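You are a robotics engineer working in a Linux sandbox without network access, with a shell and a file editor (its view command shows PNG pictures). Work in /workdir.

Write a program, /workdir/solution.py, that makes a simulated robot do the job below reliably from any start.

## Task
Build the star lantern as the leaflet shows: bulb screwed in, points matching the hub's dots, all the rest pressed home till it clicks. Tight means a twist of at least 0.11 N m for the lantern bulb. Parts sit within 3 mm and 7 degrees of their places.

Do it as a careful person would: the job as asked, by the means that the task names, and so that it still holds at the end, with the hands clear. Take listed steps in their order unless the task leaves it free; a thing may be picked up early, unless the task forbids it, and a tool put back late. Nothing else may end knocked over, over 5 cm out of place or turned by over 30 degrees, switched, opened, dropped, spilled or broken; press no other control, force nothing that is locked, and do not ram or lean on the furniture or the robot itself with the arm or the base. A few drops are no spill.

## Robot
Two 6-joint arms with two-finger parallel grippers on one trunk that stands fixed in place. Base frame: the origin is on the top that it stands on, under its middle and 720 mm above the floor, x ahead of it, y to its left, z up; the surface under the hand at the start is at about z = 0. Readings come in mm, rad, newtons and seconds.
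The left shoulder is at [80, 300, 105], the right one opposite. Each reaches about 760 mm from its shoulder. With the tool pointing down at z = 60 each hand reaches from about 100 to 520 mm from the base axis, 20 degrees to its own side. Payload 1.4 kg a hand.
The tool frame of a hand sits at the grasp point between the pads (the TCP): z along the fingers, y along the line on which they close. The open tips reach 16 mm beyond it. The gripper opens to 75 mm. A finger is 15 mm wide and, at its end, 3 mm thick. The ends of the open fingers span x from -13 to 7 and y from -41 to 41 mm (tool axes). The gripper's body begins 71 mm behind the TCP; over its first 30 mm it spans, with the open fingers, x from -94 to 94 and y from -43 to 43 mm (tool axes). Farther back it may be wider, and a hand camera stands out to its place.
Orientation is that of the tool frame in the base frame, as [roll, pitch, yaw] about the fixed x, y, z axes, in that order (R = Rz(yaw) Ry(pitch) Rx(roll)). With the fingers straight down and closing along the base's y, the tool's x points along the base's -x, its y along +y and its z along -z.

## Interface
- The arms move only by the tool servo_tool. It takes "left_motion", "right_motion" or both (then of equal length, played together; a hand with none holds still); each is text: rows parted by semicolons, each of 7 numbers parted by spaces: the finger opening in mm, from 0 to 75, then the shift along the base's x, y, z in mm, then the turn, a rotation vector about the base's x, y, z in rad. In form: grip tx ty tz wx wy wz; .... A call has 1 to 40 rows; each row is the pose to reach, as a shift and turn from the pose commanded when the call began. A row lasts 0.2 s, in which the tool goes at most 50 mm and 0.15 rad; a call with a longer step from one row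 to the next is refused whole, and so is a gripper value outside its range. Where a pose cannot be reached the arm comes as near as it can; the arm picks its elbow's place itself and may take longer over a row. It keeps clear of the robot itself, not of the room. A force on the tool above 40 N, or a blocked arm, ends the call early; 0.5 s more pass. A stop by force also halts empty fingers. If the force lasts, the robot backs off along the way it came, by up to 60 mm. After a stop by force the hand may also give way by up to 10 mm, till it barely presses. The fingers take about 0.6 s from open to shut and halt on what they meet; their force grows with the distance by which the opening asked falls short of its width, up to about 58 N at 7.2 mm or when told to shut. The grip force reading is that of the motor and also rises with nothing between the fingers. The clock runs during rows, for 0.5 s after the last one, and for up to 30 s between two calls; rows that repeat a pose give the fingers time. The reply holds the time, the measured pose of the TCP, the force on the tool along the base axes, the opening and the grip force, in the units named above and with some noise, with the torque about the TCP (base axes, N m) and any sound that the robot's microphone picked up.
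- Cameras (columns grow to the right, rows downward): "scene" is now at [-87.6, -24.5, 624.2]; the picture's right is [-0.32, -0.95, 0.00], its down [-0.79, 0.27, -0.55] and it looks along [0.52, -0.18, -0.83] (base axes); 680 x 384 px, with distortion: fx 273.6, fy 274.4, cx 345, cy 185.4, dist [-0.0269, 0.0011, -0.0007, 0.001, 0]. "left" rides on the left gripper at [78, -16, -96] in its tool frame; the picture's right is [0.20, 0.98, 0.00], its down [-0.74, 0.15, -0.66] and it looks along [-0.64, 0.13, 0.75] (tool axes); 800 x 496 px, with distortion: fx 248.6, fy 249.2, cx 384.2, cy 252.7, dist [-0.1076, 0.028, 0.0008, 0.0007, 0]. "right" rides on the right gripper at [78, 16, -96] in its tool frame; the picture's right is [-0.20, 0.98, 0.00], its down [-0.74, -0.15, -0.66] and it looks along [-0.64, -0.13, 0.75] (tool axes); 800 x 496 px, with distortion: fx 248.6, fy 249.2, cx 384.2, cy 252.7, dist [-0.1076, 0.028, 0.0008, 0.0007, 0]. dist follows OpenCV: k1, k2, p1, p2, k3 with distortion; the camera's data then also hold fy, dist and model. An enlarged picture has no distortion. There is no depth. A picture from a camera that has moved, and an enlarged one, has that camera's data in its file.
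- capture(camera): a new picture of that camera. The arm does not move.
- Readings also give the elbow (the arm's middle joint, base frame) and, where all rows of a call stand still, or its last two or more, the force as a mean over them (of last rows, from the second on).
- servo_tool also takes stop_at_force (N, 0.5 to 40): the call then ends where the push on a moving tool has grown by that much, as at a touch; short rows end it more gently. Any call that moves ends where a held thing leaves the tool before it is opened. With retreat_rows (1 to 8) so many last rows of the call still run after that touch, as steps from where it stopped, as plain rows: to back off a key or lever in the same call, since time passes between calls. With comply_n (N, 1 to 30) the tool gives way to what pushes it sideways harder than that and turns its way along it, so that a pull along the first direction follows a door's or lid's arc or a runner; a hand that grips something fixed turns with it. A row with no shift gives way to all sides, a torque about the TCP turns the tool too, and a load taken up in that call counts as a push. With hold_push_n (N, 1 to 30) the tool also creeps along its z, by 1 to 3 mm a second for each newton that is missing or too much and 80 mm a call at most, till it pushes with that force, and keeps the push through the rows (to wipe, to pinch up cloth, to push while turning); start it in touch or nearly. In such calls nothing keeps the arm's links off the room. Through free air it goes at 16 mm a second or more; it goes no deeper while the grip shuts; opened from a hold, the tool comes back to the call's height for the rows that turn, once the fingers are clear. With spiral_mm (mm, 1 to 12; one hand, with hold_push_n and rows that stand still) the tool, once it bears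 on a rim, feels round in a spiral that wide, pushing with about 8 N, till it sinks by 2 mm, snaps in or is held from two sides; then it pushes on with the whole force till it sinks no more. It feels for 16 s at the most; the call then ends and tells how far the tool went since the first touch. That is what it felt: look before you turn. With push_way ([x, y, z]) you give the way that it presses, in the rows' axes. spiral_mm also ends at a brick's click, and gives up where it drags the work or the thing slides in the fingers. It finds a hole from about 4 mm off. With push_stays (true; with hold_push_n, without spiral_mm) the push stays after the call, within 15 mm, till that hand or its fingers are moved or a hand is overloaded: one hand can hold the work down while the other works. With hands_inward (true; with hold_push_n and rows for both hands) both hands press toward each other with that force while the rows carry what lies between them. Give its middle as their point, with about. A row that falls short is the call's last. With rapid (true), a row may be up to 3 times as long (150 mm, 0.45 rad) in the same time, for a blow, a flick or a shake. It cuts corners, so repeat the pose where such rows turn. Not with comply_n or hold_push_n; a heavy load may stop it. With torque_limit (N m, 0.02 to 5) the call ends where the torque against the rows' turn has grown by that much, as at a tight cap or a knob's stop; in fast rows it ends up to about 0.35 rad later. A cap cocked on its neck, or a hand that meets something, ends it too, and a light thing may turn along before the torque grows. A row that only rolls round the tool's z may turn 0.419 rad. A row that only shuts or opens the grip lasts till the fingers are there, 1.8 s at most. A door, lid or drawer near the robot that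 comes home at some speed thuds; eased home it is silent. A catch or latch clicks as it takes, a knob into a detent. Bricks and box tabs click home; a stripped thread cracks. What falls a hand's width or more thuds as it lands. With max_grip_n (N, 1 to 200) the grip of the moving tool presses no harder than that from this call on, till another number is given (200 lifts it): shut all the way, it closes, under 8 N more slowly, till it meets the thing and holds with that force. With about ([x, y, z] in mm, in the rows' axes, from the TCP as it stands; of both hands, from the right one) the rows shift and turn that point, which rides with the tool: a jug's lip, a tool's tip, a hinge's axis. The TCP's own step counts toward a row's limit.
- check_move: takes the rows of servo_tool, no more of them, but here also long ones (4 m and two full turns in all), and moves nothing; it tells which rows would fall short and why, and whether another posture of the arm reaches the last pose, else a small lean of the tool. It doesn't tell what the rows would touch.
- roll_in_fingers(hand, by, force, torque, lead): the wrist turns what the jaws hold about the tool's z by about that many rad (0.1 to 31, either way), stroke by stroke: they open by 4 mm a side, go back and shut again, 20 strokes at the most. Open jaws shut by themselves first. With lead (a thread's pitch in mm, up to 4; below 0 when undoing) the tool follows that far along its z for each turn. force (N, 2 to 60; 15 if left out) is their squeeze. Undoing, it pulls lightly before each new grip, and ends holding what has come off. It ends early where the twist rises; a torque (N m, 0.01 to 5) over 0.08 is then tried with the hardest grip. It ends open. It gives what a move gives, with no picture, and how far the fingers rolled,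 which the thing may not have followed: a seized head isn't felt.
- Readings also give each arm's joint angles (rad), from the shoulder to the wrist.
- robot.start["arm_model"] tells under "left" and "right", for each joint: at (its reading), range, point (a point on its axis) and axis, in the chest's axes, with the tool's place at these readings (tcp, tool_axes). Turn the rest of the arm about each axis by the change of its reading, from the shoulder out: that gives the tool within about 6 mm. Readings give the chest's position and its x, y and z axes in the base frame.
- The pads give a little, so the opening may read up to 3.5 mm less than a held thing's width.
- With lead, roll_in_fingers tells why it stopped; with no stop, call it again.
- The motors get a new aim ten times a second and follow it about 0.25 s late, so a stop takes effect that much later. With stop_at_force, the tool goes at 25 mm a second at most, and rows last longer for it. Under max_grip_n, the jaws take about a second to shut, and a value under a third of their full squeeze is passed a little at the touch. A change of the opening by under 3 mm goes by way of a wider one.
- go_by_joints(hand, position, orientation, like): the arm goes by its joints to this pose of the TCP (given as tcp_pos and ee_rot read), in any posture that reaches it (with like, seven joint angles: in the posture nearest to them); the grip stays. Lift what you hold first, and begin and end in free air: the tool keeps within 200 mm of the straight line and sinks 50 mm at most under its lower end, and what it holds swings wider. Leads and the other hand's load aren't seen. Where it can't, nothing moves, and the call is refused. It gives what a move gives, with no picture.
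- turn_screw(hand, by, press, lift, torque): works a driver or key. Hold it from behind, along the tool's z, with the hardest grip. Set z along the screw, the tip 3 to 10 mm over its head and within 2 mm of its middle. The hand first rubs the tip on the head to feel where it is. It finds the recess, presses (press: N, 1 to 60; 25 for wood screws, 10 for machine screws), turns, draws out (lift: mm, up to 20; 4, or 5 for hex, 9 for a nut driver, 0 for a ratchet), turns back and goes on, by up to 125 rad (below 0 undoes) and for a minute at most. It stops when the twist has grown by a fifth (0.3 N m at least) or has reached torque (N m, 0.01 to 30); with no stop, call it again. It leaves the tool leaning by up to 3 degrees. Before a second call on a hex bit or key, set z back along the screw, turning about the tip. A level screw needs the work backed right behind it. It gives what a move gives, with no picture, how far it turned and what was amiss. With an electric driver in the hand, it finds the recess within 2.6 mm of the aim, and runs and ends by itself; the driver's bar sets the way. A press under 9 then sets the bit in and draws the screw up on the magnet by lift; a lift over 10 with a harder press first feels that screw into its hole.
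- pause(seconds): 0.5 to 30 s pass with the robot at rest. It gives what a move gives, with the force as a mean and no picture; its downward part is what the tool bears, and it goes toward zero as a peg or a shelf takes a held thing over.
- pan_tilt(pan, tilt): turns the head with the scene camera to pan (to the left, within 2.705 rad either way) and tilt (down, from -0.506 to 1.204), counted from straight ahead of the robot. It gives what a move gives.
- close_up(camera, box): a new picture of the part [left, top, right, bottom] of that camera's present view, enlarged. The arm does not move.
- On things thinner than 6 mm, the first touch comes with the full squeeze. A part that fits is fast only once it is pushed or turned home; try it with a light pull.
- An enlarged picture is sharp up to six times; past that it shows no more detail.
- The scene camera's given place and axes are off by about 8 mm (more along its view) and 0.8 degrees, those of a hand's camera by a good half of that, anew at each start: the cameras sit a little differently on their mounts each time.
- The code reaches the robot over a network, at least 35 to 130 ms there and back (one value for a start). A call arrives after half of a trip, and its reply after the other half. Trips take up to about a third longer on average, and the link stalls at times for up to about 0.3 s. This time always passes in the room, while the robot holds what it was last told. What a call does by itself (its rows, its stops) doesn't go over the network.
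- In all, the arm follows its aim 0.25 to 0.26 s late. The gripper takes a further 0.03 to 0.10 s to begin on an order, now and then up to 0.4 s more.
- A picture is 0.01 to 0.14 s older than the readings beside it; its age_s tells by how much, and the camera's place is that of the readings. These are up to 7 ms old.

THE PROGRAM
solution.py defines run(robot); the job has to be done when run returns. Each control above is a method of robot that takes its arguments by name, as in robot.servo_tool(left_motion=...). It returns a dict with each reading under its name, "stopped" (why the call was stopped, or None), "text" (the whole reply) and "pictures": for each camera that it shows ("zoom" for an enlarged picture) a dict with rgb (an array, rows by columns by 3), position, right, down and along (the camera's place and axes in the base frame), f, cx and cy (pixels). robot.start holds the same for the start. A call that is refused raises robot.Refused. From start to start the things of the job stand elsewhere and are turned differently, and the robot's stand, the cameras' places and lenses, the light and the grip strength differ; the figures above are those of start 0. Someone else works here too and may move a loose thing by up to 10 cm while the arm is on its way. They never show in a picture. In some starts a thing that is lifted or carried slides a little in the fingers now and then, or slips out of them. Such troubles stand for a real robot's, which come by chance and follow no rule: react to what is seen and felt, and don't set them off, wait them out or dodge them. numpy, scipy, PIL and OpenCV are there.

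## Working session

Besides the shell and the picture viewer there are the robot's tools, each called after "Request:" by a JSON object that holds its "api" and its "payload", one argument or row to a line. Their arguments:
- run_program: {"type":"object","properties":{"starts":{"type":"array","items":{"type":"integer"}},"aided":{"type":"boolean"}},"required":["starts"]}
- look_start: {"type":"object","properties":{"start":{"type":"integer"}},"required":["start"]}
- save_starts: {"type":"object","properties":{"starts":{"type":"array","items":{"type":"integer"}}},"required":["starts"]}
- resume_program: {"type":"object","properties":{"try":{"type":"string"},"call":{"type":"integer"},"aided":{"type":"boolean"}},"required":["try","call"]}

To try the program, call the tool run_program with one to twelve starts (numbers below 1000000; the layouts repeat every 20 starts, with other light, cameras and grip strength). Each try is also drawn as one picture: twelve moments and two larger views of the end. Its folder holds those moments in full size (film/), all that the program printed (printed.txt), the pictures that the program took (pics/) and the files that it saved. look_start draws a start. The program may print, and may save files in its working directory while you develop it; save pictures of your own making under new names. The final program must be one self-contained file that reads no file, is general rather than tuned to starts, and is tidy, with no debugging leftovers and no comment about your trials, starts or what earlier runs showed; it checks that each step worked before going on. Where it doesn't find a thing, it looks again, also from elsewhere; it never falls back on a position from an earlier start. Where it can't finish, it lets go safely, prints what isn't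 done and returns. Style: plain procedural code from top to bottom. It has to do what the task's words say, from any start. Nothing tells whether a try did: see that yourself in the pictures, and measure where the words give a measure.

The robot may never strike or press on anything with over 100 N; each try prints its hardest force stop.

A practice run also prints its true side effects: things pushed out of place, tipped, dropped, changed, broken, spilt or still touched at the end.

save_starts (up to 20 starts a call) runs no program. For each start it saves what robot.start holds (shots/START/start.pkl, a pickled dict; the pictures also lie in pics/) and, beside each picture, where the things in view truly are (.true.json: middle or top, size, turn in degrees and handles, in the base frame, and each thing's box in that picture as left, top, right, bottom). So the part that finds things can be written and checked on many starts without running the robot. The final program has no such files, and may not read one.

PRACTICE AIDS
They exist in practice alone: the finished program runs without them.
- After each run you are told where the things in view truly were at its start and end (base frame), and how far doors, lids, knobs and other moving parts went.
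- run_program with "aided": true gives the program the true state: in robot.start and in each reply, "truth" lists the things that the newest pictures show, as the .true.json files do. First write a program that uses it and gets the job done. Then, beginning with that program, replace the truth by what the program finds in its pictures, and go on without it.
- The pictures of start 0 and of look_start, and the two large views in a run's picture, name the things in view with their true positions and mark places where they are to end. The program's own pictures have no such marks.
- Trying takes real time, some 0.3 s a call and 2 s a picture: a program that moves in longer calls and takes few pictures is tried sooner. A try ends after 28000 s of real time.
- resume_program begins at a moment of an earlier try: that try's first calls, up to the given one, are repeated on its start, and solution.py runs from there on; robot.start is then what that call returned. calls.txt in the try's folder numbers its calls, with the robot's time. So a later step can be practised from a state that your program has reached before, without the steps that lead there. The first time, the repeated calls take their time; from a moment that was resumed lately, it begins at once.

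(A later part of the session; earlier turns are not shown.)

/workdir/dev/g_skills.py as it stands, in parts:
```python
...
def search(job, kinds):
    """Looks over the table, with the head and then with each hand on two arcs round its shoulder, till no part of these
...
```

```bash
cd /workdir/dev; cat e_find.py c_vis.py
```

```text
from d_arm import *
# ---------------------------------------------------------------- finding things

KEY_COLOUR = {"hub": WHITE, "dome": WHITE, "ring": GOLD, "red point": RED, "green point": GREEN, "yellow point": GOLD,
              "tassel": PINK, "loop": GOLD, "battery": BLUE, "bulb": WHITE}
BLOB_SIZE = {"hub": 36, "dome": 26, "ring": 32, "red point": 17, "green point": 17, "yellow point": 17, "tassel": 9,
             "loop": 8, "battery": 5, "bulb": 7}
WAYS = {kind: ways_to_lie(kind) for kind in MESH}


def middle_of(kind, pose):
    return apply(pose, MIDDLE[kind])


def ground_at(job, place, margin=0):
    local = apply(inv(hub_pose(job["cal"])), place)
    return BOARD_TOP * (((abs(local[..., 0] - 2) < 160 + margin) & (abs(local[..., 1]) < 380 + margin)) | (not job["hub_found"]))


def height_over_ground(job, kind, pose):
    """How high a part seems to float. Near the board's edge it gets the benefit of the doubt."""
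    points = apply(pose, MESH[kind]["points"])
    least, most = [(points[:, 2] - ground_at(job, points, margin)).min() - on_stand(job, kind, middle_of(kind, pose)) for margin in (5, -5)]
    return float(np.clip(0, least, most))


def settled(job, part):
    """A loose part's pose without the few mm by which the camera saw it above or under the ground."""
    return shift(z=-np.clip(height_over_ground(job, part["kind"], part["pose"]), -10, 5)) @ part["pose"]


def unspun(kind, old, pose):
    """A new pose of a part, without the turn about its own axis that a fit may have given a round one."""
    pose = pose.copy()
    if kind in ROUND and angle(old[:3, 2], pose[:3, 2]) < 45:
        pose[:3, :3] = frame(turn=turn_between(old[:3, 2], pose[:3, 2]))[:3, :3] @ old[:3, :3]
    return pose


def on_stand(job, kind, place):
    return 16.0 * (kind == "loop" and norm(apply(inv(hub_pose(job["cal"])), place)[:2] - [-107, -330]) < 30)


def placed_meshes(job, but=None):
    """Meshes and poses (base frame) of the hub and of the known parts that no hand holds."""
    things = [(MESH[part["kind"]], pose_of(job, part)) for part in job["parts"] if part is not but and part["state"] != "held"]
    return things + [(HUB, hub_pose(job["cal"]))] * job["hub_found"]


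def pose_of(job, part):
    """A loose part's pose is kept in the base frame, a held one's in the tool's and a mounted one's in the hub's."""
    if part["state"] == "held":
        return tool(job, part["hand"]) @ part["pose"]
    return hub_pose(job["cal"]) @ part["pose"] if part["state"] == "mounted" else part["pose"]


def robot_cover(job, view):
    """What hides things in a view: a hand camera's own fingers, or the arms in the head's picture."""
    if view["camera"] != "scene":
        return [(finger_mesh(gap(job, view["camera"])), tool(job, view["camera"]))]
    links = []
    for hand in HANDS:
        T = read_pose(job["reading"], hand)
        chain = [shoulder(hand) * [1, 1, 0], shoulder(hand), np.array(job["reading"][hand + "_elbow"]), apply(T, -WRIST_TO_TOOL),
                 apply(T, [-44, 0, -60])]
        links += [(lathe([(0, -20), (32, -10), (32, norm(b - a) + 10), (0, norm(b - a) + 20)], DARK, n=8), frame(a, turn_between(UP, b - a)))
                  for a, b in zip(chain, chain[1:])]
    return links


def covered(view, covers):
    """Which pixels of a view show one of these meshes."""
    canvas = np.zeros(view["size"][::-1], np.uint8)
    for mesh, U in covers:
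        paint(view, mesh, inv(view["pose"]) @ U, 1, canvas)
    return canvas


def balance(job, view):
    """Sets a camera's gains by the dark grey board, which has to fill much of the view."""
    if view:
        seen = cv2.blur(view["rgb"], (5, 5))[covered(view, robot_cover(job, view)) == 0].astype(float)
        low, high = np.percentile(seen.sum(1), [12, 40])
        gains = BOARD_GREY / (1 + seen[(low <= seen.sum(1)) & (seen.sum(1) <= high)].mean(0))
        job["gains"][view["camera"]] = np.clip(gains / gains.mean(), 0.8, 1.25) * np.clip(gains.mean() ** 0.8, 0.4, 2)
        dbg_note("GAINS", view["camera"], job["gains"][view["camera"]].round(2))


def refit(view, mesh, pose, mm, degrees, covers=(), reaches=(14, 7, 4), axes=np.eye(4), about=(0, 0, 0), prior=None):
    """Fits a mesh, beginning at a pose (base frame). mm and degrees tell how far its point `about` may be off that pose,
    or off the prior, along the axes."""
    to_camera = inv(view["pose"])
    prior = pose if prior is None else prior
    R = axes[:3, :3].T @ prior[:3, :3]
    A = np.block([[R, R @ np.cross(np.eye(3), about).T], [np.zeros((3, 3)), R]])
    T, quality, known = fit_pose(view, mesh, to_camera @ pose, A.T @ spread(mm, degrees) @ A, reaches,
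                                 [(other, to_camera @ U) for other, U in covers], to_camera @ prior)
    dbg_fit(view, mesh, T, covers, quality)
    return view["pose"] @ T, quality, known


def match(view, kind, poses, reach, covers=(), level=True):
    """Slides the part's coloured outline, in each of the poses, over the picture by up to reach mm.
    Gives scores and poses, the best first. With level the poses keep their height, else their distance."""
    local = apply(inv(view["pose"]), middle_of(kind, poses[0]))
    if local[2] < 20:
        return []
    step, half = RADIUS[kind] / 26, 34
    pad = math.ceil(reach / step)
    aim = frame(turn=turn_between([0, 0, 1], local))
    f = norm(local) / step
    small, wide = [dict(f=f, centre=np.full(2, n - 0.5), size=np.full(2, 2 * n)) for n in (half, half + pad)]
    grid = np.arange(2 * (half + pad)) - (half + pad - 0.5)
    path = pixels(view, apply(aim, np.stack([*np.meshgrid(grid, grid), np.full((len(grid),) * 2, f)], -1))).astype(np.float32)
    to_camera = inv(view["pose"] @ aim)
    seen = ((path >= 0) & (path < view["size"])).all(-1)
    for other, U in covers:
        seen &= paint(wide, other, to_camera @ U, 1) == 0
    mesh = MESH[kind]
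    if "point" in kind:
        mesh = dict(mesh, colour=np.full(len(mesh["colour"]), KEY_COLOUR[kind]))
    maps = {colour: np.where(seen, read_at(view["maps"][colour], path), np.float32(0.3))
            for colour in np.unique(mesh["colour"]) if colour not in (DARK, METAL)}
    results = []
    for pose in poses:
        labels = paint(small, mesh, to_camera @ pose, 1)
        rim = (cv2.dilate(labels, np.ones((7, 7), np.uint8)) > 0) & (labels == 0)
        areas = {colour: max(1, np.count_nonzero(labels == colour)) for colour in maps}
        total = sum(area ** 0.7 for area in areas.values())
        score = sum(cv2.matchTemplate(maps[colour], ((labels == colour) / area - rim / max(1, rim.sum())).astype(np.float32),
                                      cv2.TM_CCORR) * area ** 0.7 / total for colour, area in areas.items())
        row, column = np.unravel_index(score.argmax(), score.shape)
        middle, eye = middle_of(kind, pose), view["pose"][:3, 3]
        ray = apply(inv(to_camera), apply(to_camera, middle) + np.array([column - pad, row - pad, 0]) * step) - eye
        if level and ray[2] < -1:
            ray *= (middle[2] - eye[2]) / ray[2]
        results.append((float(score.max()), shift(*(eye + ray - middle)) @ pose))
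    return sorted(results, key=lambda result: -result[0])


def laid_at(job, kind, place):
    """For each attitude, the poses in which a part may lie at a place."""
    base = shift(place[0], place[1], ground_at(job, place) + on_stand(job, kind, place))
    return [[base @ way for way in ways] for ways in WAYS[kind]]


def fit_resting(job, view, kind, pose, covers, reaches=(14, 7, 4), lateral=8.0):
    """Fits a part that rests on the table or the board, and settles it there along the line of sight."""
    upright = kind in ("bulb", "battery", "tassel") and abs(pose[2, 0 if kind == "tassel" else 2]) > 0.9
    degrees = (1.5, 1.5, 20) if upright or kind == "hub" else (8, 8, 20)
    axes = np.eye(4)
    if kind == "tassel" and not upright:
        axes, degrees = spin("z", yaw_of(pose)), (25, 5, 20)
    pose, quality, known = refit(view, EDGES[kind], pose, (lateral, lateral, 2.5), degrees, covers, reaches, axes, MIDDLE[kind])
    ray = middle_of(kind, pose) - view["pose"][:3, 3]
    drop = np.clip(height_over_ground(job, kind, pose), -30, 30)
    if view["camera"] != "scene":
        drop *= 0.5 * math.exp(-(drop / 8) ** 2)
    return shift(*ray * drop / max(-ray[2], 0.3 * norm(ray))) @ pose, quality, known


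def recognise(job, view, kind, place, reach, but=None):
    """Looks for a part that lies anyhow within reach of a place. Gives how sure that is, and the pose."""
    covers = robot_cover(job, view)
    expected = [[but["pose"]]] if but and norm(middle_of(kind, but["pose"]) - place) < 1 else []
    groups = [match(view, kind, poses, reach, covers) for poses in laid_at(job, kind, place)]
    if not all(groups):
        return 0.0, None
    top, found = max((group[0] for group in groups), key=lambda guess: guess[0])
    found = middle_of(kind, found)
    if abs(ground_at(job, found) - ground_at(job, place)) > 1:
        groups += [match(view, kind, poses, 15, covers) for poses in laid_at(job, kind, found)]
    pixel = view["f"] / norm(np.asarray(place) - view["pose"][:3, 3])
    reaches = [int(np.clip(pixel * RADIUS[kind] * share, least, 30)) for share, least in ((0.2, 6), (0.1, 5), (0.03, 4))]
    near = [(mesh, U) for mesh, U in placed_meshes(job, but) if 25 < norm(U[:3, 3] - place) < 120]
    best = 0.0, None
    if kind == "battery":  # its colour alone doesn't tell which way it points
        groups.append([(score, pose @ shift(z=20) @ spin("x", 180)) for score, pose in groups[-1]])
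    for group in [match(view, kind, poses, reach, covers) for poses in expected] + groups:
        for score, pose in group[:4 if kind == "hub" else 2]:
            if score > max(0.3, top - 0.2, group[0][0] - 0.1) and norm(middle_of(kind, pose) - found) < 25:
                pose, quality, _ = fit_resting(job, view, kind, pose, covers + near, reaches)
                score = max([0.0] + [score for score, _ in match(view, kind, [pose], 1, covers)])
                sure = math.sqrt(quality * score) - 0.04 * (kind in ROUND and pose[2, 2] < 0.5)
                dbg_note("   guess", kind, "score %.2f quality %.2f sure %.2f" % (score, quality, sure), middle_of(kind, pose).round(1), pose[2, :3].round(2))
                if sure > best[0]:
                    best = sure, pose
    return best


def likely_places(job, view, kind, but=None):
    """Where the picture has unexplained patches of the part's colour and size."""
    spacing = max(2.0, BLOB_SIZE[kind] / 4)
    xs, ys = np.meshgrid(np.arange(-40, 780, spacing), np.arange(-800, 800, spacing), indexing="ij")
    grid = np.stack([xs, ys, np.full(xs.shape, 6 + MIDDLE[kind][2])], -1)
    local = apply(inv(view["pose"]), grid)
    taken = covered(view, placed_meshes(job, but) + robot_cover(job, view) + [(LEAFLET_SHEET, hub_pose(job["cal"]))] * job["hub_found"])
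    colour = view["maps"][KEY_COLOUR[kind]] * (cv2.dilate(taken, np.ones((5, 5), np.uint8)) == 0)
    path = pixels(view, local)
    inside = ((path >= 0) & (path < view["size"])).all(-1) & (local[..., 2] > 20)
    top = read_at(colour, path) * inside
    near, far = [cv2.GaussianBlur(top, (0, 0), k * BLOB_SIZE[kind] / spacing) for k in (0.7, 1.6)]
    strength = near - far
    peaks = (strength >= cv2.dilate(strength, np.ones((7, 7)))) & (strength > 0.12)
    return [place for place in grid[peaks][np.argsort(-strength[peaks])] if open_ground(job, place)][:8]


def open_ground(job, place):
    """Whether a part can lie at this place."""
    x, y, _ = apply(inv(hub_pose(job["cal"])), place)
    taken = x > FAR_WALL or abs(y) > SIDE_WALL or any(x0 + 8 < x and y0 + 8 < y < y1 - 8 for x0, y0, y1 in (LEAFLET, SHIRT))
    return not (job["hub_found"] and taken) and 55 < min(math.dist(place[:2], shoulder(hand)[:2]) for hand in HANDS) < 700


def missing(job, kind):
    return sum(step == kind for step, _ in STEPS) - sum(part["kind"] == kind for part in job["parts"])


def doubles(job, kind, place, but=None):
    """The known parts of a kind that lie so near a place that a part seen there is taken to be one of them."""
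    return [part for part in job["parts"] if part is not but and part["kind"] == kind and part["state"] != "held" and
            norm(middle_of(kind, pose_of(job, part)) - place) < np.clip(0.8 * RADIUS[kind], 22, 35)]


def find_in(job, view, kind, but=None):
    """Parts of a kind in a view that are not known yet, each checked in an enlarged picture."""
    guesses = [match(view, kind, sum(laid_at(job, kind, place), [])[::3 if kind == "tassel" else 1], 0.5 * RADIUS[kind] + 5,
                     robot_cover(job, view)) for place in likely_places(job, view, kind, but)]
    for score, pose in sorted((guess[0] for guess in guesses if guess), key=lambda guess: -guess[0])[:4]:
        place = middle_of(kind, pose)
        mirage = any(sort == kind and norm(other - place) < 15 for sort, other in job["mirages"])
        if score < 0.4 or doubles(job, kind, place, but) or (mirage and norm(place - view["pose"][:3, 3]) > 300):
            continue
        close = look(job, view["camera"], place, RADIUS[kind] + 15)
        sure, pose = recognise(job, close, kind, place, 12, but) if close else (0, None)
        if sure > 0.5 and open_ground(job, middle_of(kind, pose)) and not doubles(job, kind, middle_of(kind, pose), but):
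            yield pose


def take_stock(job, view):
    for kind in KEY_COLOUR:
        if view and missing(job, kind) > 0:
            for pose in find_in(job, view, kind):
                job["parts"].append(dict(kind=kind, pose=pose, state="loose"))
                if not missing(job, kind):
                    break
from a_geo import *
# ---------------------------------------------------------------- pictures

def ramp(v, zero, one):
    return np.clip((v - np.float32(zero)) / np.float32(one - zero), 0, 1)


def colour_maps(rgb):
    """How well each pixel fits each colour of the kit, from 0 to 1."""
    rgb = cv2.GaussianBlur(rgb, (0, 0), 0.8)
    (red, green, blue), (hue, sat, val) = cv2.split(rgb), cv2.split(cv2.cvtColor(rgb, cv2.COLOR_RGB2HSV))
    hue = np.where(hue > 290, hue - 360, hue)
    lit = ramp(val, 10, 25)

    def band(a, b, c, d, pale, full):
        return ramp(hue, a, b) * ramp(hue, d, c) * ramp(sat, pale, full) * lit

    maps = np.ones((10,) + hue.shape, np.float32)
    maps[GOLD] = np.maximum(band(26, 34, 56, 66, 0.58, 0.72), band(38, 43, 58, 66, 0.24, 0.34) * ramp(val, 150, 190))
    maps[RED] = band(-14, -8, 12, 22, 0.45, 0.62)
    maps[GREEN] = band(62, 85, 170, 190, 0.14, 0.28)
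    maps[WHITE] = ramp(sat, 0.45, 0.35) * ramp(val, 70, 110) * (1 - band(60, 75, 170, 190, 0.12, 0.22))
    maps[PINK] = band(-50, -38, -14, -8, 0.35, 0.5)
    maps[BLUE] = ramp((blue - green) / (blue + green + 10), 0.02, 0.07) * ramp(blue / (red + 1), 0.68, 0.85)
    maps[DARK] = ramp(val, 110, 60)
    maps[METAL] = ramp(sat, 0.7, 0.45)
    maps[WOOD] = band(12, 22, 38, 46, 0.25, 0.38) * ramp(sat, 0.74, 0.62)
    return maps


def make_view(picture, gains):
    """A picture, balanced by the camera's gains. Where its red is overexposed, that is estimated from the other two."""
    red, green, blue = cv2.split(picture["rgb"].astype(np.float32))
    red = np.where(red > 250, np.maximum(red, 1.3 * green - 0.3 * blue), red)
    rgb = cv2.merge([red, green, blue]) * np.float32(gains)
    log = np.log(cv2.GaussianBlur(rgb, (0, 0), 0.9) + 14)
    grey = log.mean(2, keepdims=True)
    return dict(f=picture["f"], centre=np.array([picture["cx"], picture["cy"]]), rgb=picture["rgb"],
                size=np.array(rgb.shape[1::-1]), tone=2 * log - 1.3 * grey, maps=colour_maps(rgb))


def pixels(view, points):
    """Pixels of points that are given in the camera's frame."""
    return view["centre"] + view["f"] * points[..., :2] / np.maximum(points[..., 2:], 5)


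def facing(points, quads):
    corners = points[quads]
    normals = unit(np.cross(corners[:, 2] - corners[:, 0], corners[:, 3] - corners[:, 1]))
    return normals, np.einsum("ij,ij->i", normals, corners.mean(1)) < -1e-6


def hidden(spots, points, quads, margin):
    """Which spots lie behind one of the quads (all in the camera's frame)."""
    quads = quads[facing(points, quads)[1] & (points[quads, 2].min(1) > 5)]
    if not len(quads) or not len(spots):
        return np.zeros(len(spots), bool)
    flat, aim = points[:, :2] / np.maximum(points[:, 2:], 5), spots[:, :2] / spots[:, 2:]
    low, high = flat[quads].min(1), flat[quads].max(1)
    i, j = np.nonzero((aim[:, None, 0] >= low[:, 0]) & (aim[:, None, 0] <= high[:, 0]) &
                      (aim[:, None, 1] >= low[:, 1]) & (aim[:, None, 1] <= high[:, 1]))
    covered = np.zeros(len(spots), bool)
    for corners in ([0, 1, 2], [0, 2, 3]):
        tri = quads[j][:, corners]
        d = flat[tri] - aim[i, None]
        e = np.roll(d, -1, 1)
        w = np.roll(d[..., 0] * e[..., 1] - d[..., 1] * e[..., 0], -1, 1)
        total = w.sum(1)
        inside = (w <= 0).all(1) & (total < -1e-12)
        depth = total[inside] / (w[inside] / points[tri[inside], 2]).sum(1)
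        covered[i[inside][depth < spots[i[inside], 2] - margin]] = True
    return covered


def outline(view, mesh, T, covers=(), count=420):
    """Spots on the visible edges of a mesh at T (camera frame), with their normals in the picture and the colours
    to be expected on either side."""
    points = apply(T, mesh["points"])
    normals, front = facing(points, mesh["quads"])
    a, b, left, right = mesh["edges"].T
    colour = mesh["colour"]
    bent = np.einsum("ij,ij->i", normals[left], normals[right]) < 0.87
    rim = front[left] != front[right]
    sight = -unit(points[a])
    open_ = np.minimum(np.einsum("ij,ij->i", normals[left], sight), np.einsum("ij,ij->i", normals[right], sight)) > 0.1
    crease = open_ & mesh["crease"] & (bent | (colour[left] != colour[right]))
    real = np.abs(normals).sum(1) > 0.5
    at = pixels(view, points)
    shown = ((np.maximum(at[a], at[b]) > 0) & (np.minimum(at[a], at[b]) < view["size"])).all(1)
    used = np.flatnonzero((rim | crease) & real[left] & real[right] & shown & (np.minimum(points[a, 2], points[b, 2]) > 10))
    span = at[b[used]] - at[a[used]]
    ends = np.cumsum(np.linalg.norm(span, axis=1))
    marks = np.arange(1.0, ends[-1], max(3.0, ends[-1] / (1.5 * count))) if len(used) else np.zeros(0)
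    k = np.searchsorted(ends, marks)
    edge, part = used[k], 1 - (ends[k] - marks) / np.linalg.norm(span[k], axis=1)
    spots = points[a[edge]] * (1 - part[:, None]) + points[b[edge]] * part[:, None]
    normal = unit(span[k]) @ [[0, -1], [1, 0]]
    inner, outer = np.where(front[left[edge]], colour[left[edge]], ANY), np.where(front[right[edge]], colour[right[edge]], ANY)
    flip = ~front[left[edge]]
    inner, outer, normal[flip] = np.where(flip, outer, inner), np.where(flip, ANY, outer), -normal[flip]
    place = pixels(view, spots)
    keep = ((place > 3) & (place < view["size"] - 4)).all(1)
    aside = np.c_[normal, np.zeros(len(spots))] * spots[:, 2:] / view["f"]
    keep[keep] = ~hidden((spots - aside * rim[edge, None])[keep], points, mesh["quads"], 0.6)
    for other, U in covers:
        for side in (-4, 4):
            keep[keep] = ~hidden((spots + side * aside)[keep], apply(U, other["points"]), other["quads"], 0.0)
    return dict(spots=apply(inv(T), spots[keep]), normal=normal[keep], inner=inner[keep], outer=outer[keep],
                edge=edge[keep], part=part[keep], share=keep.mean() if len(keep) else 0.0)


def read_at(image, places):
    places = places.astype(np.float32)
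    return cv2.remap(image, places[..., 0], places[..., 1], cv2.INTER_LINEAR, borderMode=cv2.BORDER_REPLICATE)


def edge_candidates(view, line, T, reach):
    """Along each spot's normal: where the picture has edges, and how well their colours fit."""
    place, normal = pixels(view, apply(T, line["spots"])), line["normal"]
    steps = np.arange(-reach - 3, reach + 4)
    path = place[:, None] + steps[None, :, None] * normal[:, None]
    side = (normal @ [[0, 1], [-1, 0]])[:, None] * 1.5
    tone = (read_at(view["tone"], path) + read_at(view["tone"], path + side) + read_at(view["tone"], path - side)) / 3
    slope = np.linalg.norm(tone[:, 2:] - tone[:, :-2], axis=2)
    before, here, after = slope[:, 1:-3], slope[:, 2:-2], slope[:, 3:-1]
    offset = steps[3:-3] + np.clip(0.5 * (before - after) / np.minimum(before - 2 * here + after, -1e-6), -0.5, 0.5)
    fit = np.ones(here.shape, np.float32)
    for colour in np.unique(np.r_[line["inner"], line["outer"]]):
        rows = (line["inner"] == colour) | (line["outer"] == colour)
        if colour != ANY:
            seen = read_at(view["maps"][colour], path[rows])
            inside, outside = np.maximum(seen[:, 6:], seen[:, 5:-1]), np.maximum(seen[:, :-6], seen[:, 1:-5])
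            is_in, is_out = (line["inner"][rows] == colour)[:, None], (line["outer"][rows] == colour)[:, None]
            fit[rows] *= np.where(is_in, 0.08 + 0.92 * inside, 1) * np.where(is_out, 0.08 + 0.92 * outside, 1)
            if colour not in (DARK, METAL):
                fit[rows] *= np.where(is_in & ~is_out, 1 - 0.5 * seen[:, :-6], 1)
    worth = np.where((here > before) & (here >= after), ramp(here, 0.012, 0.09) * (0.7 + 0.3 * ramp(here, 0.1, 0.4)), 0)
    return place, offset, worth * fit


def pick_edges(offset, worth, now, width):
    score = worth * np.exp(-0.5 * ((offset - now[:, None]) / width) ** 2)
    rows, best = np.arange(len(now)), score.argmax(1)
    return offset[rows, best] - now, score[rows, best]


def fit_pose(view, mesh, T, stiff=None, reaches=(14, 7, 4), covers=(), prior=None):
    """Moves T (camera frame) till the mesh's edges lie on the picture's. stiff is the information matrix that ties
    it to the prior, for a shift and turn in the prior's axes. Gives the pose, the share of edges found and the
    information matrix of the picture alone."""
    prior = T if prior is None else prior
    stiff = spread(30, 20) if stiff is None else stiff
    quality, known = 0.0, np.zeros((6, 6))
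    for reach in reaches:
        line = outline(view, mesh, T, covers)
        if len(line["spots"]) < 12:
            return T, 0.0, np.zeros((6, 6))
        place, offset, worth = edge_candidates(view, line, T, reach)
        for width in np.geomspace(0.7 * reach, max(1.0, 0.22 * reach), 5):
            points = apply(T, line["spots"])
            miss, weight = pick_edges(offset, worth, ((pixels(view, points) - place) * line["normal"]).sum(1), width)
            pull = np.c_[line["normal"], -(line["normal"] * points[:, :2]).sum(1) / points[:, 2]] * view["f"] / points[:, 2:]
            pull = pull @ T[:3, :3]
            J = np.c_[pull, np.cross(line["spots"], pull)]
            weight = weight * min(1.0, 60 / len(weight)) / max(1.0, 0.5 * width) ** 2
            known = J.T @ (J * weight[:, None])
            off = inv(prior) @ T
            step = np.linalg.solve(known + stiff, J.T @ (weight * miss) - stiff @ np.r_[off[:3, 3], turn_of(off)])
            T = T @ frame(step[:3], step[3:])
        now = ((pixels(view, apply(T, line["spots"])) - place) * line["normal"]).sum(1)
        quality = float(pick_edges(offset, worth, now, 1.6)[1].mean())
    return T, quality, known


def spread(mm, degrees):
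    return np.diag(1 / np.r_[np.broadcast_to(mm, 3), np.radians(np.broadcast_to(degrees, 3))] ** 2)


def paint(view, mesh, T, scale, canvas=None):
    """The mesh at T (camera frame) as a picture of colour numbers."""
    if canvas is None:
        canvas = np.zeros(np.round(view["size"][::-1] * scale).astype(int), np.uint8)
    points = apply(T, mesh["points"])
    shown = np.flatnonzero(facing(points, mesh["quads"])[1] & (points[mesh["quads"], 2].min(1) > 5))
    corners = np.round(((pixels(view, points) + 0.5) * scale - 0.5) * 8).astype(np.int32)[mesh["quads"]]
    for i in shown[np.argsort(-points[mesh["quads"][shown], 2].mean(1))]:
        cv2.fillConvexPoly(canvas, corners[i], int(mesh["colour"][i]), shift=3)
    return canvas
```

```bash
cd /workdir/dev; ls -d ../*030* ../*/030* 2>/dev/null | head -20; cat seg.sh; ./seg.sh 030_start100 5 "guess|moved" 90 200
```

```text
../runs/030_start100
../runs/030_start103
../runs/030_start108
../runs/030_start114
../runs/030_start204
../runs/030_start205
../runs/030_start208
../runs/030_start209
../runs/030_start221
../runs/030_start228
../runs/030_start247
../runs/030_start248
#!/bin/bash
# seg.sh RUN_start STEPNO(1-13) [pattern to drop] [lines]
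awk -v n=$2 '/CHECKPOINT/ && !/hover/{k++} k==n' /workdir/runs/$1/log.txt | grep -vE "${3:-guess|moved|held|star |carrier}" | cut -c1-${5:-150} | head -${4:-40}
[363 473s p133] CHECKPOINT yellow point real 1372
[363 473s p133] PLAN yellow point right (54, 0, 0, 0) 0 0.2 True [385. -55.   9.] [0. 0. 1.]
[365 478s p134] seen from above yellow point [-5.3  2.2 -1.2] [ 1.7 -0.4  0.3] 0.038919329418572436 inf
[365 478s p134] PLAN yellow point left (54, 0, 180, -24) 0 2.8 True [385. -55.   9.] [0. 0. 1.]
[369 489s p135] seen from above yellow point [-2.9  1.9 -0. ] [ 0.3  0.2 -0.2] 1.382731884642944 0
[371 490s p136] approach 22 quality 0.54 off [-0.3 -0.8 -1.3]
[373 491s p137] approach 0 quality 0.51 off [ 0.1 -0.8 -0.8]
[374 493s p137] gripped yellow point 53.2 27.7
[376 495s p138] held yellow point 0.41 [-0.2 -0.1  3.1] [ -1.4 -16.2  -0.7]
[377 498s p138] late [-0.002 -0.022  0.049 -0.037  0.008 -0.003]
[379 499s p139] held yellow point 0.35 [ 0. -0. -0.] [ 0. -0.  0.]
[379 499s p139] star 0.66 [-1.2 -1.3 -0.6] [ 0.7  0.3 -0.6]
[379 499s p139] CHECKPOINT hover yellow point real 1429
[381 500s p140] held yellow point 0.34 [ 0. -0. -0.] [ 0.  0. -0.]
[381 500s p140] star 0.68 [1.  0.2 0.5] [-0.2 -0.5  0. ]
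[385 504s p141] held yellow point 0.35 [ 0.  0. -0.] [-0.  0. -0.]
[385 504s p141] star 0.66 [1.1 1.1 0.8] [-0.4 -0.4  0. ]
[385 504s p141]   >> yellow point touch [ 3.2  0.7 -1.4] [ 0.3 -0.1 -0.2] [0.33 0.94 0.01] 0
[387 512s p142] held yellow point 0.37 [ 0. -0. -0.] [-0. -0. -0.]
[387 512s p142] star 0.68 [ 1.6  1.6 -0.2] [-0.4 -0.1  0.3]
[387 512s p142]   >> yellow point felt in [-2.1 -3.  -0.6] [-1.  -0.9 -0.7]
[389 516s p143] held yellow point 0.35 [ 0.  0. -0.] [-0. -0.  0.]
[389 516s p143] star 0.71 [ 1.6  2.3 -0.2] [-0.3  0.1  0.3]
[389 516s p143]   >> yellow point wiggled [ 0.6 -1.1 -1.6] [-0.6 -0.4 -0.1]
[391 518s p144] held yellow point 0.34 [ 0. -0. -0.] [ 0. -0.  0.]
[391 518s p144] star 0.69 [ 3.4  2.4 -0.3] [-0.3 -0.2  0. ]
[393 520s p145] held yellow point 0.35 [ 0. -0. -0.] [ 0. -0.  0.]
[393 520s p145] star 0.65 [-0.5  1.5  1.4] [-0.6 -0.2 -0.2]
[393 520s p145] socket [1.8 0.2] [-1.   2.3]
[396 522s p146] LIFT [ 0.1 -0.5  7.1] [0.56, 0.58, 0.26] [ 0.1 -0.  -0.2]
[399 524s p147] held yellow point 0.34 [ 0. -0. -0.] [ 0. -0.  0.]
[399 524s p147] star 0.70 [2.  2.3 1. ] [-0.5 -0.3  0. ]
[403 528s p148] held yellow point 0.35 [ 0. -0. -0.] [-0.  0.  0.]
[403 528s p148] star 0.65 [2.  2.9 0.2] [-0.5 -0.1 -0. ]
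[403 528s p148]   >> yellow point touch [ 2.8 -0.6 -1.8] [-0.1 -0.1  0. ] [0.33 0.94 0.01] 0
[405 535s p149] held yellow point 0.35 [ 0. -0. -0.] [-0. -0. -0.]
[405 535s p149] star 0.68 [2.  2.  0.6] [-0.4 -0.1  0.3]
[405 535s p149]   >> yellow point felt in [-0.6 -2.5  0.3] [-0.9 -0.5 -0.6]
[407 540s p150] held yellow point 0.35 [ 0. -0. -0.] [-0. -0. -0.]
[407 540s p150] star 0.69 [2.3 1.6 1.1] [-0.5 -0.2  0.3]
[407 540s p150]   >> yellow point wiggled [-1.  -5.5 -1. ] [-0.8 -1.1 -0.3]
[410 542s p151] LIFT [ 2.9 -2.3 10.9] [0.61, 0.6, 0.13] [-0.1  0.4 -0.7]
[412 543s p152] held yellow point 0.44 [ 1.4  0.  -0.2] [-1.2 -4.9  0.3]
[413 543s p153] held yellow point 0.40 [ 0. -0. -0.] [ 0.  0. -0.]
[413 543s p153] star 0.66 [2.6 1.4 1.1] [-0.2 -0.   0.4]
[414 543s p154] held yellow point 0.40 [ 0. -0. -0.] [ 0. -0.  0.]
[414 543s p154] star 0.67 [2.5 1.4 1. ] [-0.2 -0.   0.4]
[414 543s p154]   >> yellow point touch [ -2.7 -12.3  19.6] [-7.4 -1.8 -0.5] [0.33 0.94 0.01] 0
[415 543s p155] held yellow point 0.40 [ 0. -0. -0.] [ 0.  0. -0.]
[415 543s p155] star 0.66 [2.5 1.4 1. ] [-0.2 -0.   0.4]
[415 543s p155]   >> yellow point felt in [ -2.9 -12.2  19.6] [-7.5 -1.9 -0.5]
[418 546s p156] LIFT [ 0.1 -0.  -0. ] [0.65, 0.65, 0.65] [-0.1  0.1 -0.3]
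[420 547s p157] LIFT [ 0.1 -0.1 -0. ] [0.65, 0.64, 0.64] [-0.2 -0.  -0.3]
[422 548s p158] LIFT [ 0.2 -0.1 -0. ] [0.65, 0.65, 0.65] [-0.1 -0.  -0.3]
[424 549s p159] LIFT [ 0.3 -0.1 -0. ] [0.64, 0.65, 0.65] [-0.1 -0.  -0.3]
[426 550s p160] LIFT [ 0.3 -0.1 -0. ] [0.65, 0.65, 0.64] [-0.2 -0.  -0.3]
[428 552s p161] held yellow point 0.43 [ 0. -0. -0.] [ 0. -0. -0.]
[428 552s p161] star 0.71 [ 2.3 -0.4  2.1] [-0.5 -0.3  0.1]
[432 555s p162] star 0.57 [0.9 0.7 1. ] [-0.   0.   0.1]
[432 555s p162] RESULT yellow point 0.49 0.49 [2.1 2.6 6.9] [-5.1  0.2 -0.1]
[432 555s p162] STEP yellow point False 82s
[433 561s p162] END real 1636
```

```bash
cd /workdir/dev; for s in 108 221 228 247 103; do echo "=== $s"; awk '/CHECKPOINT/ && !/hover/{k++} k>=11 && k<=12' ../runs/030_start$s/log.txt | grep -E "PLAN|approach|gripped|STEP|LOST|TEXT|seen from|no way" | cut -c1-135; done | head -230
```

```text
=== 108
[609 772s p255] PLAN tassel right (13.7, 0, 180, 0) 0 0.5 True [ 194. -133.   25.] [0. 0. 1.]
[612 786s p256] seen from above tassel [2.2 2.1 0.3] [ 1.4  2.8 -0.1] 0.354268431392248 0
[614 787s p257] approach 14 quality 0.70 off [-0.1  0.7 -0.5]
[616 788s p258] approach 0 quality 0.70 off [-1.2 -0.1 -0.7]
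[617 790s p258] gripped tassel 13.2 27.2
[630 806s p263] TEXT None heard: snap [0.5, -0.3, 0.0] [-0.2, -2.1, 1.4]
[636 816s p265] STEP tassel True 44s
[636 816s p265] PLAN tassel right (13.7, 90, 0, -27) 0 23.8 True [ 194. -268.   25.] [0. 0. 1.]
[638 825s p266] seen from above tassel [-0.6 -3.7 -5.3] [ 3.2  8.  -1.6] inf 0
[638 825s p266] PLAN tassel right (22.4, 60, 180, 0) 0 30.2 False [ 354. -397.   18.] [ 0.1 -0.9  0.5]
[640 835s p267] seen from above tassel [-0.3 -0.6  0.1] [-4.  -4.2  1.5] 6.139605844163919 0
[642 836s p268] approach 22 quality 0.55 off [-1.3 -1.1  0. ]
[644 838s p269] approach 0 quality 0.49 off [-0.8 -0.9 -0.6]
[645 840s p269] gripped tassel 20.1 26.6
[655 852s p272] PLAN tassel right (13.7, 90, 0, -36) 0 24.9 False [264. -14.  20.] [ 0.1 -0.2  1. ]
[658 863s p273] seen from above tassel [1.2 0.1 2.6] [-4.8  1.2  0.1] 1.3978874422905834 0
[662 866s p274] approach 12 quality 0.69 off [-0.1  0.8  0.9]
[664 868s p275] approach 0 quality 0.65 off [ 2.1 -0.1 -0.4]
[665 869s p275] gripped tassel 13.4 28.9
[676 887s p278] PLAN tassel right (13.7, 90, 0, -45) 0 25.0 False [164. -14.  20.] [ 0.1 -0.2  1. ]
[678 896s p279] seen from above tassel [-0.2 -3.9  2.8] [2.6 4.6 1.9] 0.728782021112248 0
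[680 898s p280] approach 12 quality 0.58 off [ 1.  -0.7 -2.4]
[682 899s p281] approach 0 quality 0.56 off [-1.1 -1.   1.2]
[683 901s p281] gripped tassel 13.2 27.6
[693 912s p284] PLAN tassel right (13.7, 90, 0, -54) 0 25.5 False [164. -14.  20.] [ 0.1 -0.2  1. ]
[695 921s p285] seen from above tassel [ 0.9 -5.8  3.2] [4.1 5.8 2. ] 0.24215954759878489 0
[697 923s p286] approach 12 quality 0.63 off [ 0.7 -0.5 -0.6]
[699 924s p287] approach 0 quality 0.67 off [-1.4 -0.8  2.1]
[701 925s p288] approach 0 quality 0.71 off [-0.7 -0.6 -1.3]
[702 927s p288] gripped tassel 13.2 27.3
[713 939s p291] PLAN tassel right (13.7, 90, 0, -54) 0 25.4 False [164. -14.  20.] [ 0.1 -0.2  1. ]
[715 949s p292] seen from above tassel [-0.3 -6.2  2.8] [4.1 5.1 2.1] 0.20695574171670952 0
[718 952s p293] approach 12 quality 0.64 off [ 0.3 -1.6 -0.5]
[720 953s p294] approach 0 quality 0.65 off [-1.1  0.   3.6]
[722 954s p295] approach 0 quality 0.67 off [-1.4  0.  -0. ]
[723 956s p295] gripped tassel 13.1 28.2
[733 967s p298] PLAN tassel right (13.7, 90, 0, -54) 0 25.4 False [164. -14.  20.] [ 0.1 -0.2  1. ]
[735 976s p299] seen from above tassel [ 1.3 -6.7  2.8] [5.  5.5 2. ] 0.20322390578055272 0
[737 978s p300] approach 12 quality 0.62 off [ 0.2 -0.8  2.1]
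[739 979s p301] approach 0 quality 0.67 off [-2.2  0.9  0.3]
[740 981s p301] gripped tassel 13.2 28.5
[750 992s p304] PLAN tassel right (13.7, 90, 0, -9) 0 9.7 True [ 194. -268.   25.] [0. 0. 1.]
[752 1000s p305] seen from above tassel [-2.1 -1.2  1.5] [-5.  -0.9 -0.3] 1.5738984749317735 0
[755 1002s p306] approach 12 quality 0.61 off [-1.4 -0.   1.1]
[757 1003s p307] approach 0 quality 0.60 off [-0.2 -0.2  0.6]
[758 1005s p307] gripped tassel 13.6 27.7
[772 1023s p312] TEXT None heard: snap [-0.9, -0.4, 0.0] [-3.5, 1.8, 5.2]
[777 1030s p313] STEP tassel True 213s
=== 221
[666 774s p278] PLAN tassel right (13.7, 0, 180, -12) 16 14.1 True [ 291. -128.   25.] [0. 0. 1.]
[668 789s p279] seen from above tassel [-4.7  3.3 -1.3] [ 5.3 10.  -0.1] 14.526338747210698 inf
[668 789s p279] PLAN tassel right (22.4, -60, 0, 0) 0 17.5 False [261.  -3.  18.] [0.1 0.9 0.5]
[670 806s p280] seen from above tassel [ 1.3  3.4 -0.5] [-1.3  0.3 -0.4] 0.7364488199047461 1.5
[673 808s p281] approach 21 quality 0.66 off [ 0.5 -0.   0.1]
[676 810s p282] approach 0 quality 0.67 off [ 0.  0. -0.]
[677 812s p282] gripped tassel 20.5 27.9
[688 825s p285] PLAN tassel right (13.7, 0, 0, 0) -16 9.6 True [ 291. -128.   25.] [0. 0. 1.]
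[690 838s p286] seen from above tassel [-0.5 -1.2 -0.3] [-1.3 -0.6  1.7] 3.8755946113473554 4
[693 841s p287] approach 13 quality 0.59 off [ 0.4 -0.5  3. ]
[697 844s p288] approach 0 quality 0.56 off [-0.9  0.4  4.6]
[701 847s p289] approach 0 quality 0.55 off [ 0.4 -2.6  1.2]
[702 849s p289] gripped tassel 13.7 29.7
[788 950s p323] TEXT None heard: snap [0.7, 0.3, 0.0] [-0.7, -2.0, 2.3]
[794 959s p325] STEP tassel True 186s
[794 959s p325] PLAN tassel right (22.4, 75, 180, 0) 0 18.2 False [197. -88.   9.] [ 0.1 -0.9  0.5]
[796 969s p326] seen from above tassel [ 1.9 -3.5 -1. ] [-4.9 -8.6  0.5] 0.5078555011474261 0
[798 971s p327] approach 22 quality 0.53 off [-1.5 -0.9  1.6]
[800 972s p328] approach 0 quality 0.50 off [-0.9  0.6  1. ]
[801 973s p328] gripped tassel 20.0 30.5
[812 985s p331] PLAN tassel right (13.7, 0, 180, -12) 16 13.0 True [ 293. -263.   25.] [0. 0. 1.]
[814 994s p332] seen from above tassel [-3.8  4.5 -0.2] [ 2.1  1.3 -0.1] 5.502122847609456 inf
[814 994s p332] PLAN tassel right (13.7, 90, 180, 36) 0 16.7 True [ 293. -263.   25.] [0. 0. 1.]
[816 1005s p333] seen from above tassel [-0.1 -3.3  1.3] [-2.2 -1.8 -0.9] 1.7866079337229739 0
[819 1008s p334] approach 12 quality 0.46 off [-0.6 -0.8  1.9]
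[823 1011s p335] approach 0 quality 0.47 off [-1.1 -0.7  2.6]
[827 1013s p336] approach 0 quality 0.44 off [-1.7 -0.7  3.2]
[831 1016s p337] approach 0 quality 0.47 off [-0.9 -0.7  1.4]
[832 1018s p337] gripped tassel 13.4 29.6
[843 1028s p341] TEXT None heard: snap [0.7, 0.5, -0.3] [0.0, -2.0, 2.5]
[849 1037s p343] STEP tassel True 78s
=== 228
[487 638s p170] PLAN tassel right (13.7, 0, 180, 0) 0 0.5 True [ 194. -133.   25.] [0. 0. 1.]
[489 648s p171] seen from above tassel [-2.6  2.6  0.2] [ 2.   3.7 -0.3] 0.32345148947770114 0
[491 649s p172] approach 14 quality 0.71 off [-0.6  0.6  0.7]
[493 650s p173] approach 0 quality 0.73 off [-0.7 -1.1 -0.9]
[494 652s p173] gripped tassel 13.3 26.5
[507 668s p178] TEXT None heard: snap [1.0, 0.1, -0.2] [-1.8, -1.4, 4.5]
[512 674s p179] STEP tassel True 36s
[512 674s p179] PLAN tassel right (13.7, 90, 0, -27) 0 23.6 True [ 193. -268.   25.] [0. 0. 1.]
[514 682s p180] seen from above tassel [-0.4 -3.2 -4.6] [ 1.2  5.7 -2. ] 5.906885586555066 1.5
[517 685s p181] approach 13 quality 0.65 off [-0.9  1.  -2.1]
[520 687s p182] approach 0 quality 0.63 off [-1.2  0.7 -0.3]
[521 688s p182] gripped tassel 13.3 28.1
[655 811s p235] PLAN tassel right (13.7, 90, 0, -54) 0 25.6 False [164. -14.  20.] [ 0.1 -0.2  1. ]
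[657 818s p236] seen from above tassel [ 2.4 -2.8 -4.5] [ 8.1 10.3 -0.1] 2.815988645356198 0
[659 820s p237] approach 14 quality 0.65 off [-0.5  0.5 -0.1]
[661 822s p238] approach 0 quality 0.63 off [ 1.5  1.1 -2.1]
[663 823s p239] approach 0 quality 0.65 off [ 0.5 -0.  -0.4]
[664 824s p239] gripped tassel 13.0 28.7
[676 842s p242] PLAN tassel left (22.4, 30, 180, 0) 0 18.7 False [316.  14.  20.] [ 0.1 -0.2  1. ]
[681 860s p243] seen from above tassel [ 3.5 -5.7  0. ] [ 1.7 -0.  -0.4] 0.9369760756066734 1.5
[685 863s p244] approach 22 quality 0.61 off [-1.5  0.2  0.6]
[687 864s p245] approach 0 quality 0.57 off [ 0.1 -0.3  0.3]
[688 866s p245] gripped tassel 19.8 27.0
[701 883s p248] PLAN tassel right (13.7, 90, 0, 0) 0 8.9 True [ 193. -268.   25.] [0. 0. 1.]
[704 895s p249] seen from above tassel [-4.   4.6  4.1] [-1.  -4.3  0.6] 1.002437004769341 0
[708 898s p250] approach 12 quality 0.66 off [ 0.3  0.9 -1.6]
[710 899s p251] approach 0 quality 0.62 off [-0.3 -0.5 -0.5]
[711 901s p251] gripped tassel 13.5 28.1
[724 916s p256] TEXT None heard: snap [0.3, -0.1, -1.0] [-2.5, -0.2, 3.1]
[729 923s p257] STEP tassel True 249s
=== 247
[464 646s p159] PLAN tassel right (22.4, 60, 180, 0) 0 16.8 False [187.  24.   9.] [ 0.1 -0.9  0.5]
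[466 659s p160] seen from above tassel [-2.  -2.6 -0.4] [-1.5 -0.4 -0.4] 0.41072291795550453 0
[468 661s p161] approach 21 quality 0.52 off [-0.9 -0.8 -1.2]
[471 663s p162] approach 0 quality 0.44 off [-1.6  0.8  0.6]
[472 665s p162] gripped tassel 20.0 29.6
[482 676s p165] PLAN tassel right (13.7, 0, 180, -12) 8 14.6 True [297. -38.  25.] [0. 0. 1.]
[484 690s p166] seen from above tassel [-0.8  0.  -0.2] [0.4 1.6 1.3] 11.275310655454872 inf
[484 690s p166] PLAN tassel left (22.4, 60, 0, 0) 0 16.8 False [373.  56.  18.] [ 0.1 -0.9  0.5]
[487 710s p167] seen from above tassel [1.2 0.8 0.2] [ 0.6 -2.5 -1.8] 0.31224386313627495 0
[490 712s p168] approach 21 quality 0.73 off [ 0.8 -0.7 -1.3]
[492 714s p169] approach 0 quality 0.71 off [-1.7 -0.2 -0.1]
[493 716s p169] gripped tassel 19.7 29.7
[505 732s p172] PLAN tassel left (13.7, 0, 180, -12) 8 10.6 True [297. -38.  25.] [0. 0. 1.]
[508 750s p173] seen from above tassel [-2.2  6.1 -0.4] [-1.  -3.1  0.6] 7.072535513938083 4
[511 753s p174] approach 19 quality 0.64 off [-0.1 -2.3  0.3]
[513 754s p175] approach 0 quality 0.64 off [0.8 4.3 4. ]
[515 756s p176] approach 0 quality 0.59 off [-2.3  4.5  2.7]
[519 760s p177] PLAN tassel right (13.7, 0, 0, 0) 16 7.8 True [297. -38.  25.] [0. 0. 1.]
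[522 776s p178] seen from above tassel [ 5.7 -6.4  1.7] [-1.3  1.1 18.9] 2.133739636185208 0
[528 781s p179] approach 14 quality 0.60 off [-0.9  0.3  0.8]
[533 784s p180] approach 0 quality 0.57 off [-0.2  0.2  1.2]
[534 786s p180] gripped tassel 13.2 29.7
[535 786s p180] TEXT stopped in row 4 (right hand): the held thing left the tool; the commanded pose is now the measured one stopped in
[535 788s p180] LOST tassel 0.3
[536 789s p180] PLAN tassel right (22.4, 60, 180, 0) 0 17.3 False [ 402. -327.   18.] [ 0.1 -0.9  0.5]
[538 798s p181] seen from above tassel [-1.6 -6.8 -0.1] [ 0.1 -1.2  1.5] 0.48266102242095893 0
[540 799s p182] approach 22 quality 0.58 off [ 0.1 -1.3  0.6]
[542 801s p183] approach 0 quality 0.52 off [-0.8  1.8  0.7]
[543 802s p183] gripped tassel 20.2 26.2
[554 817s p186] PLAN tassel right (13.7, 0, 180, -12) 8 11.5 True [297. -38.  25.] [0. 0. 1.]
[556 825s p187] seen from above tassel [-2.  -1.2 -0.7] [ 2.2 -5.   0.4] 8.20206445864121 inf
[556 825s p187] PLAN tassel right (22.4, 60, 180, 0) 0 16.8 False [ 414. -317.   18.] [ 0.1 -0.9  0.5]
[558 833s p188] seen from above tassel [ 1.3  2.  -0. ] [-1.1  2.1 -0.2] 0.3015432611230402 0
[560 835s p189] approach 21 quality 0.56 off [-1.   1.9  0.1]
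[562 836s p190] approach 0 quality 0.53 off [ 1.7 -0.4  0.7]
[563 838s p190] gripped tassel 20.0 29.6
[574 850s p193] PLAN tassel right (13.7, 0, 180, -12) 8 12.9 True [297. -38.  25.] [0. 0. 1.]
[576 858s p194] seen from above tassel [ 0.1 -2.3 -0.8] [ 4.6 -3.7  0.3] 11.3618601036007 4
[578 860s p195] approach 18 quality 0.60 off [ 0.9 -0.5 -1.7]
[580 862s p196] approach 0 quality 0.58 off [0.1 1.6 0.3]
[581 863s p196] gripped tassel 13.0 30.4
[591 874s p200] TEXT None heard: snap [1.0, -0.1, 0.7] [-0.4, -1.3, 2.7]
[597 884s p202] STEP tassel True 238s
[603 892s p205] PLAN tassel left (22.4, -75, 0, 0) 0 17.4 False [293. 144.  18.] [0.1 0.9 0.5]
[606 902s p206] seen from above tassel [ 7.1 -9.2 -0.6] [ 1.4 -4.8  0.8] 1.3050544092722498 1.5
[610 906s p207] approach 22 quality 0.63 off [-0.  -0.2 -3.1]
[614 909s p208] approach 0 quality 0.62 off [-0.  -0.8 -2. ]
[617 911s p209] approach 0 quality 0.63 off [ 0.8 -0.2 -1.8]
[618 912s p209] gripped tassel 20.5 26.7
[630 928s p212] PLAN tassel right (13.7, 0, 180, 0) -8 9.9 True [ 293. -173.   25.] [0. 0. 1.]
[634 945s p213] seen from above tassel [-2.4 -1.3 -0.8] [ 4.2 -6.1 -0.1] 7.044735886368865 4
[638 949s p214] approach 17 quality 0.65 off [-0.2  0.9  0.3]
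[642 952s p215] approach 0 quality 0.71 off [ 2.6 -1.   6.6]
[646 956s p216] approach 0 quality 0.67 off [-0.4  0.6  3.3]
[650 958s p217] approach 0 quality 0.67 off [-0.6  0.6  1.5]
[651 960s p217] gripped tassel 13.0 30.4
[663 976s p222] TEXT None heard: snap [1.3, 0.2, 0.8] [-2.2, -0.7, 3.0]
[668 982s p223] STEP tassel True 98s
=== 103
[442 607s p154] PLAN tassel right (13.7, 0, 180, -12) 16 16.1 True [ 280. -128.   25.] [0. 0. 1.]
[444 623s p155] seen from above tassel [-3.9 -4.1  0.2] [-1.7  0.2  0.3] 7.017893824568205 4
[447 626s p156] approach 16 quality 0.60 off [-0.2  1.3 -0.2]
[449 627s p157] approach 0 quality 0.57 off [-0.9  1.5  0.8]
[450 628s p157] gripped tassel 13.1 31.4
[461 640s p161] TEXT None heard: snap [0.6, 1.1, 0.9] [-1.0, -2.8, 3.8]
[467 650s p163] STEP tassel True 43s
[467 650s p163] PLAN tassel right (22.4, -75, 0, 0) 0 18.6 False [ 353. -356.   18.] [0.1 0.9 0.5]
[469 659s p164] seen from above tassel [-3.3 -8.2 -0.3] [-1.6  0.6 -0.4] 0.21289339036161012 0
[472 662s p165] approach 21 quality 0.68 off [-1.4 -0.1 -0.6]
[474 663s p166] approach 0 quality 0.66 off [-0. -0. -0.]
[475 665s p166] gripped tassel 21.1 32.2
[487 678s p169] PLAN tassel right (13.7, 90, 0, 18) 0 12.4 True [ 280. -263.   25.] [0. 0. 1.]
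[489 687s p170] seen from above tassel [-4.2 -4.3  0.9] [ 3.7 -2.2  2.6] 3.947096917382212 0
[491 689s p171] approach 12 quality 0.60 off [-0.6 -1.1  2.8]
[494 692s p172] approach 0 quality 0.42 off [-6.6 -0.2  7. ]
[496 693s p173] approach 0 quality 0.47 off [ 0.4  2.9 -3.9]
[498 695s p174] approach 0 quality 0.47 off [-2.4 -2.3  3.1]
[499 696s p174] PLAN tassel right (13.7, 0, 0, 12) -8 16.3 False [305. -25.  20.] [0.1 0.  1. ]
[501 705s p175] seen from above tassel [11.6  8.9 11.4] [-27.2  45.4  -1.6] 0.3376233852888547 0
[501 705s p175] PLAN tassel right (22.4, 0, 0, 0) 0 5.8 False [305. -25.  20.] [0.1 0.  1. ]
[503 712s p176] seen from above tassel [2.7 1.7 0.5] [ 1.1  1.2 -1.5] 0.3871392283644477 0
[506 714s p177] approach 21 quality 0.70 off [-0.8 -0.5  0.9]
[509 716s p178] approach 0 quality 0.69 off [ 1.   0.9 -1.1]
[510 718s p178] gripped tassel 21.0 26.4
[522 735s p181] PLAN tassel right (22.4, -60, 0, 0) 0 16.7 False [243.  72.  18.] [0.1 0.9 0.5]
[524 742s p182] seen from above tassel [ 0.7 -1.4 -0. ] [-0.4  0.2 -0.4] 0.2613515759646329 0
[526 744s p183] approach 21 quality 0.69 off [0.4 0.  1.6]
[528 745s p184] approach 0 quality 0.69 off [-0.7  0.4  1.6]
[529 747s p184] gripped tassel 20.7 25.8
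[539 761s p187] PLAN tassel right (13.7, 0, 180, 0) -8 9.9 True [ 280. -263.   25.] [0. 0. 1.]
[542 774s p188] seen from above tassel [-3.2  0.2 -0.4] [ 2.8 -1.8 -0.3] 6.13090213251841 4
[544 776s p189] approach 17 quality 0.63 off [-1.2 -1.7  0.7]
[548 778s p190] approach 0 quality 0.67 off [3.  1.7 2.7]
[552 782s p191] approach 0 quality 0.63 off [-2.1 -0.7  2.4]
[554 784s p192] approach 0 quality 0.67 off [ 0.5  0.  -1.7]
[555 785s p192] gripped tassel 13.3 30.5
[565 797s p196] TEXT None heard: snap [-0.4, -0.4, -0.3] [-2.2, -0.8, 6.4]
[571 807s p198] STEP tassel True 157s
```

```bash
cd /workdir/dev; ./r <<'EOF'
import re,glob,numpy as np
for f in sorted(glob.glob('../runs/0[23][0-9]_start*/log.txt')):
    if int(f.split('/')[2][:3])<24: continue
    for l in open(f):
        m=re.search(r'held (\D+) ([\d.]+) \[(.*?)\] \[(.*?)\]',l)
        if m:
            d=np.array(m[3].split(),float); a=np.array(m[4].split(),float)
            if np.abs(d).max()>4.5 or np.abs(a).max()>14: print(f.split('/')[2], l.strip()[:110])
EOF
```

```text
026_start102 [175 244s p59] held battery 0.85 [ 0.1  0.  -4.6] [1.  0.1 0.1]
026_start105 [530 699s p183] held tassel 0.54 [-6.  -1.3  7. ] [ 2.5 -5.4  1.8]
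026_start106 [398 529s p148] held yellow point 0.43 [-3.4  0.1  4.9] [ 0.  -0.7  0.4]
026_start108 [392 550s p144] held green point 0.73 [-1.9  0.   4.2] [ 1.1 26.7  0.6]
026_start114 [111 117s p62] held bulb 0.57 [-0.4  0.1  0. ] [-1.  14.1  1.5]
030_start100 [376 495s p138] held yellow point 0.41 [-0.2 -0.1  3.1] [ -1.4 -16.2  -0.7]
030_start114 [637 839s p222] held loop 0.69 [-12.7  -2.6 -13.2] [ 0.1 16.4 -2. ]
030_start114 [639 844s p223] held loop 0.47 [-6.2  0.5 -2.1] [ 0.7  3.2 -0.6]
030_start114 [645 853s p225] held loop 0.43 [2.3 0.7 9. ] [ 0.1 26.9 -0.4]
030_start114 [672 882s p233] held loop 0.54 [1.5 0.  4.6] [ -1.6 -10.6  -1. ]
030_start208 [389 536s p137] held green point 0.68 [ 0.9 -0.1 -4.6] [-0.1  0.3  0.4]
030_start209 [405 510s p146] held green point 0.65 [-0.7 -0.1 -6.7] [ 0.  -0.2 -0.1]
030_start247 [309 436s p105] held yellow point 0.37 [-3.2 -1.3  6.6] [ 2.7  0.4 -2.3]
030_start247 [583 865s p197] held tassel 0.74 [-1.5  0.1  3.9] [ -1.2 -16.5   0.5]
030_start248 [303 403s p111] held yellow point 0.42 [-0.3 -0.2  5. ] [ 0.6 -2.8  0.2]
```

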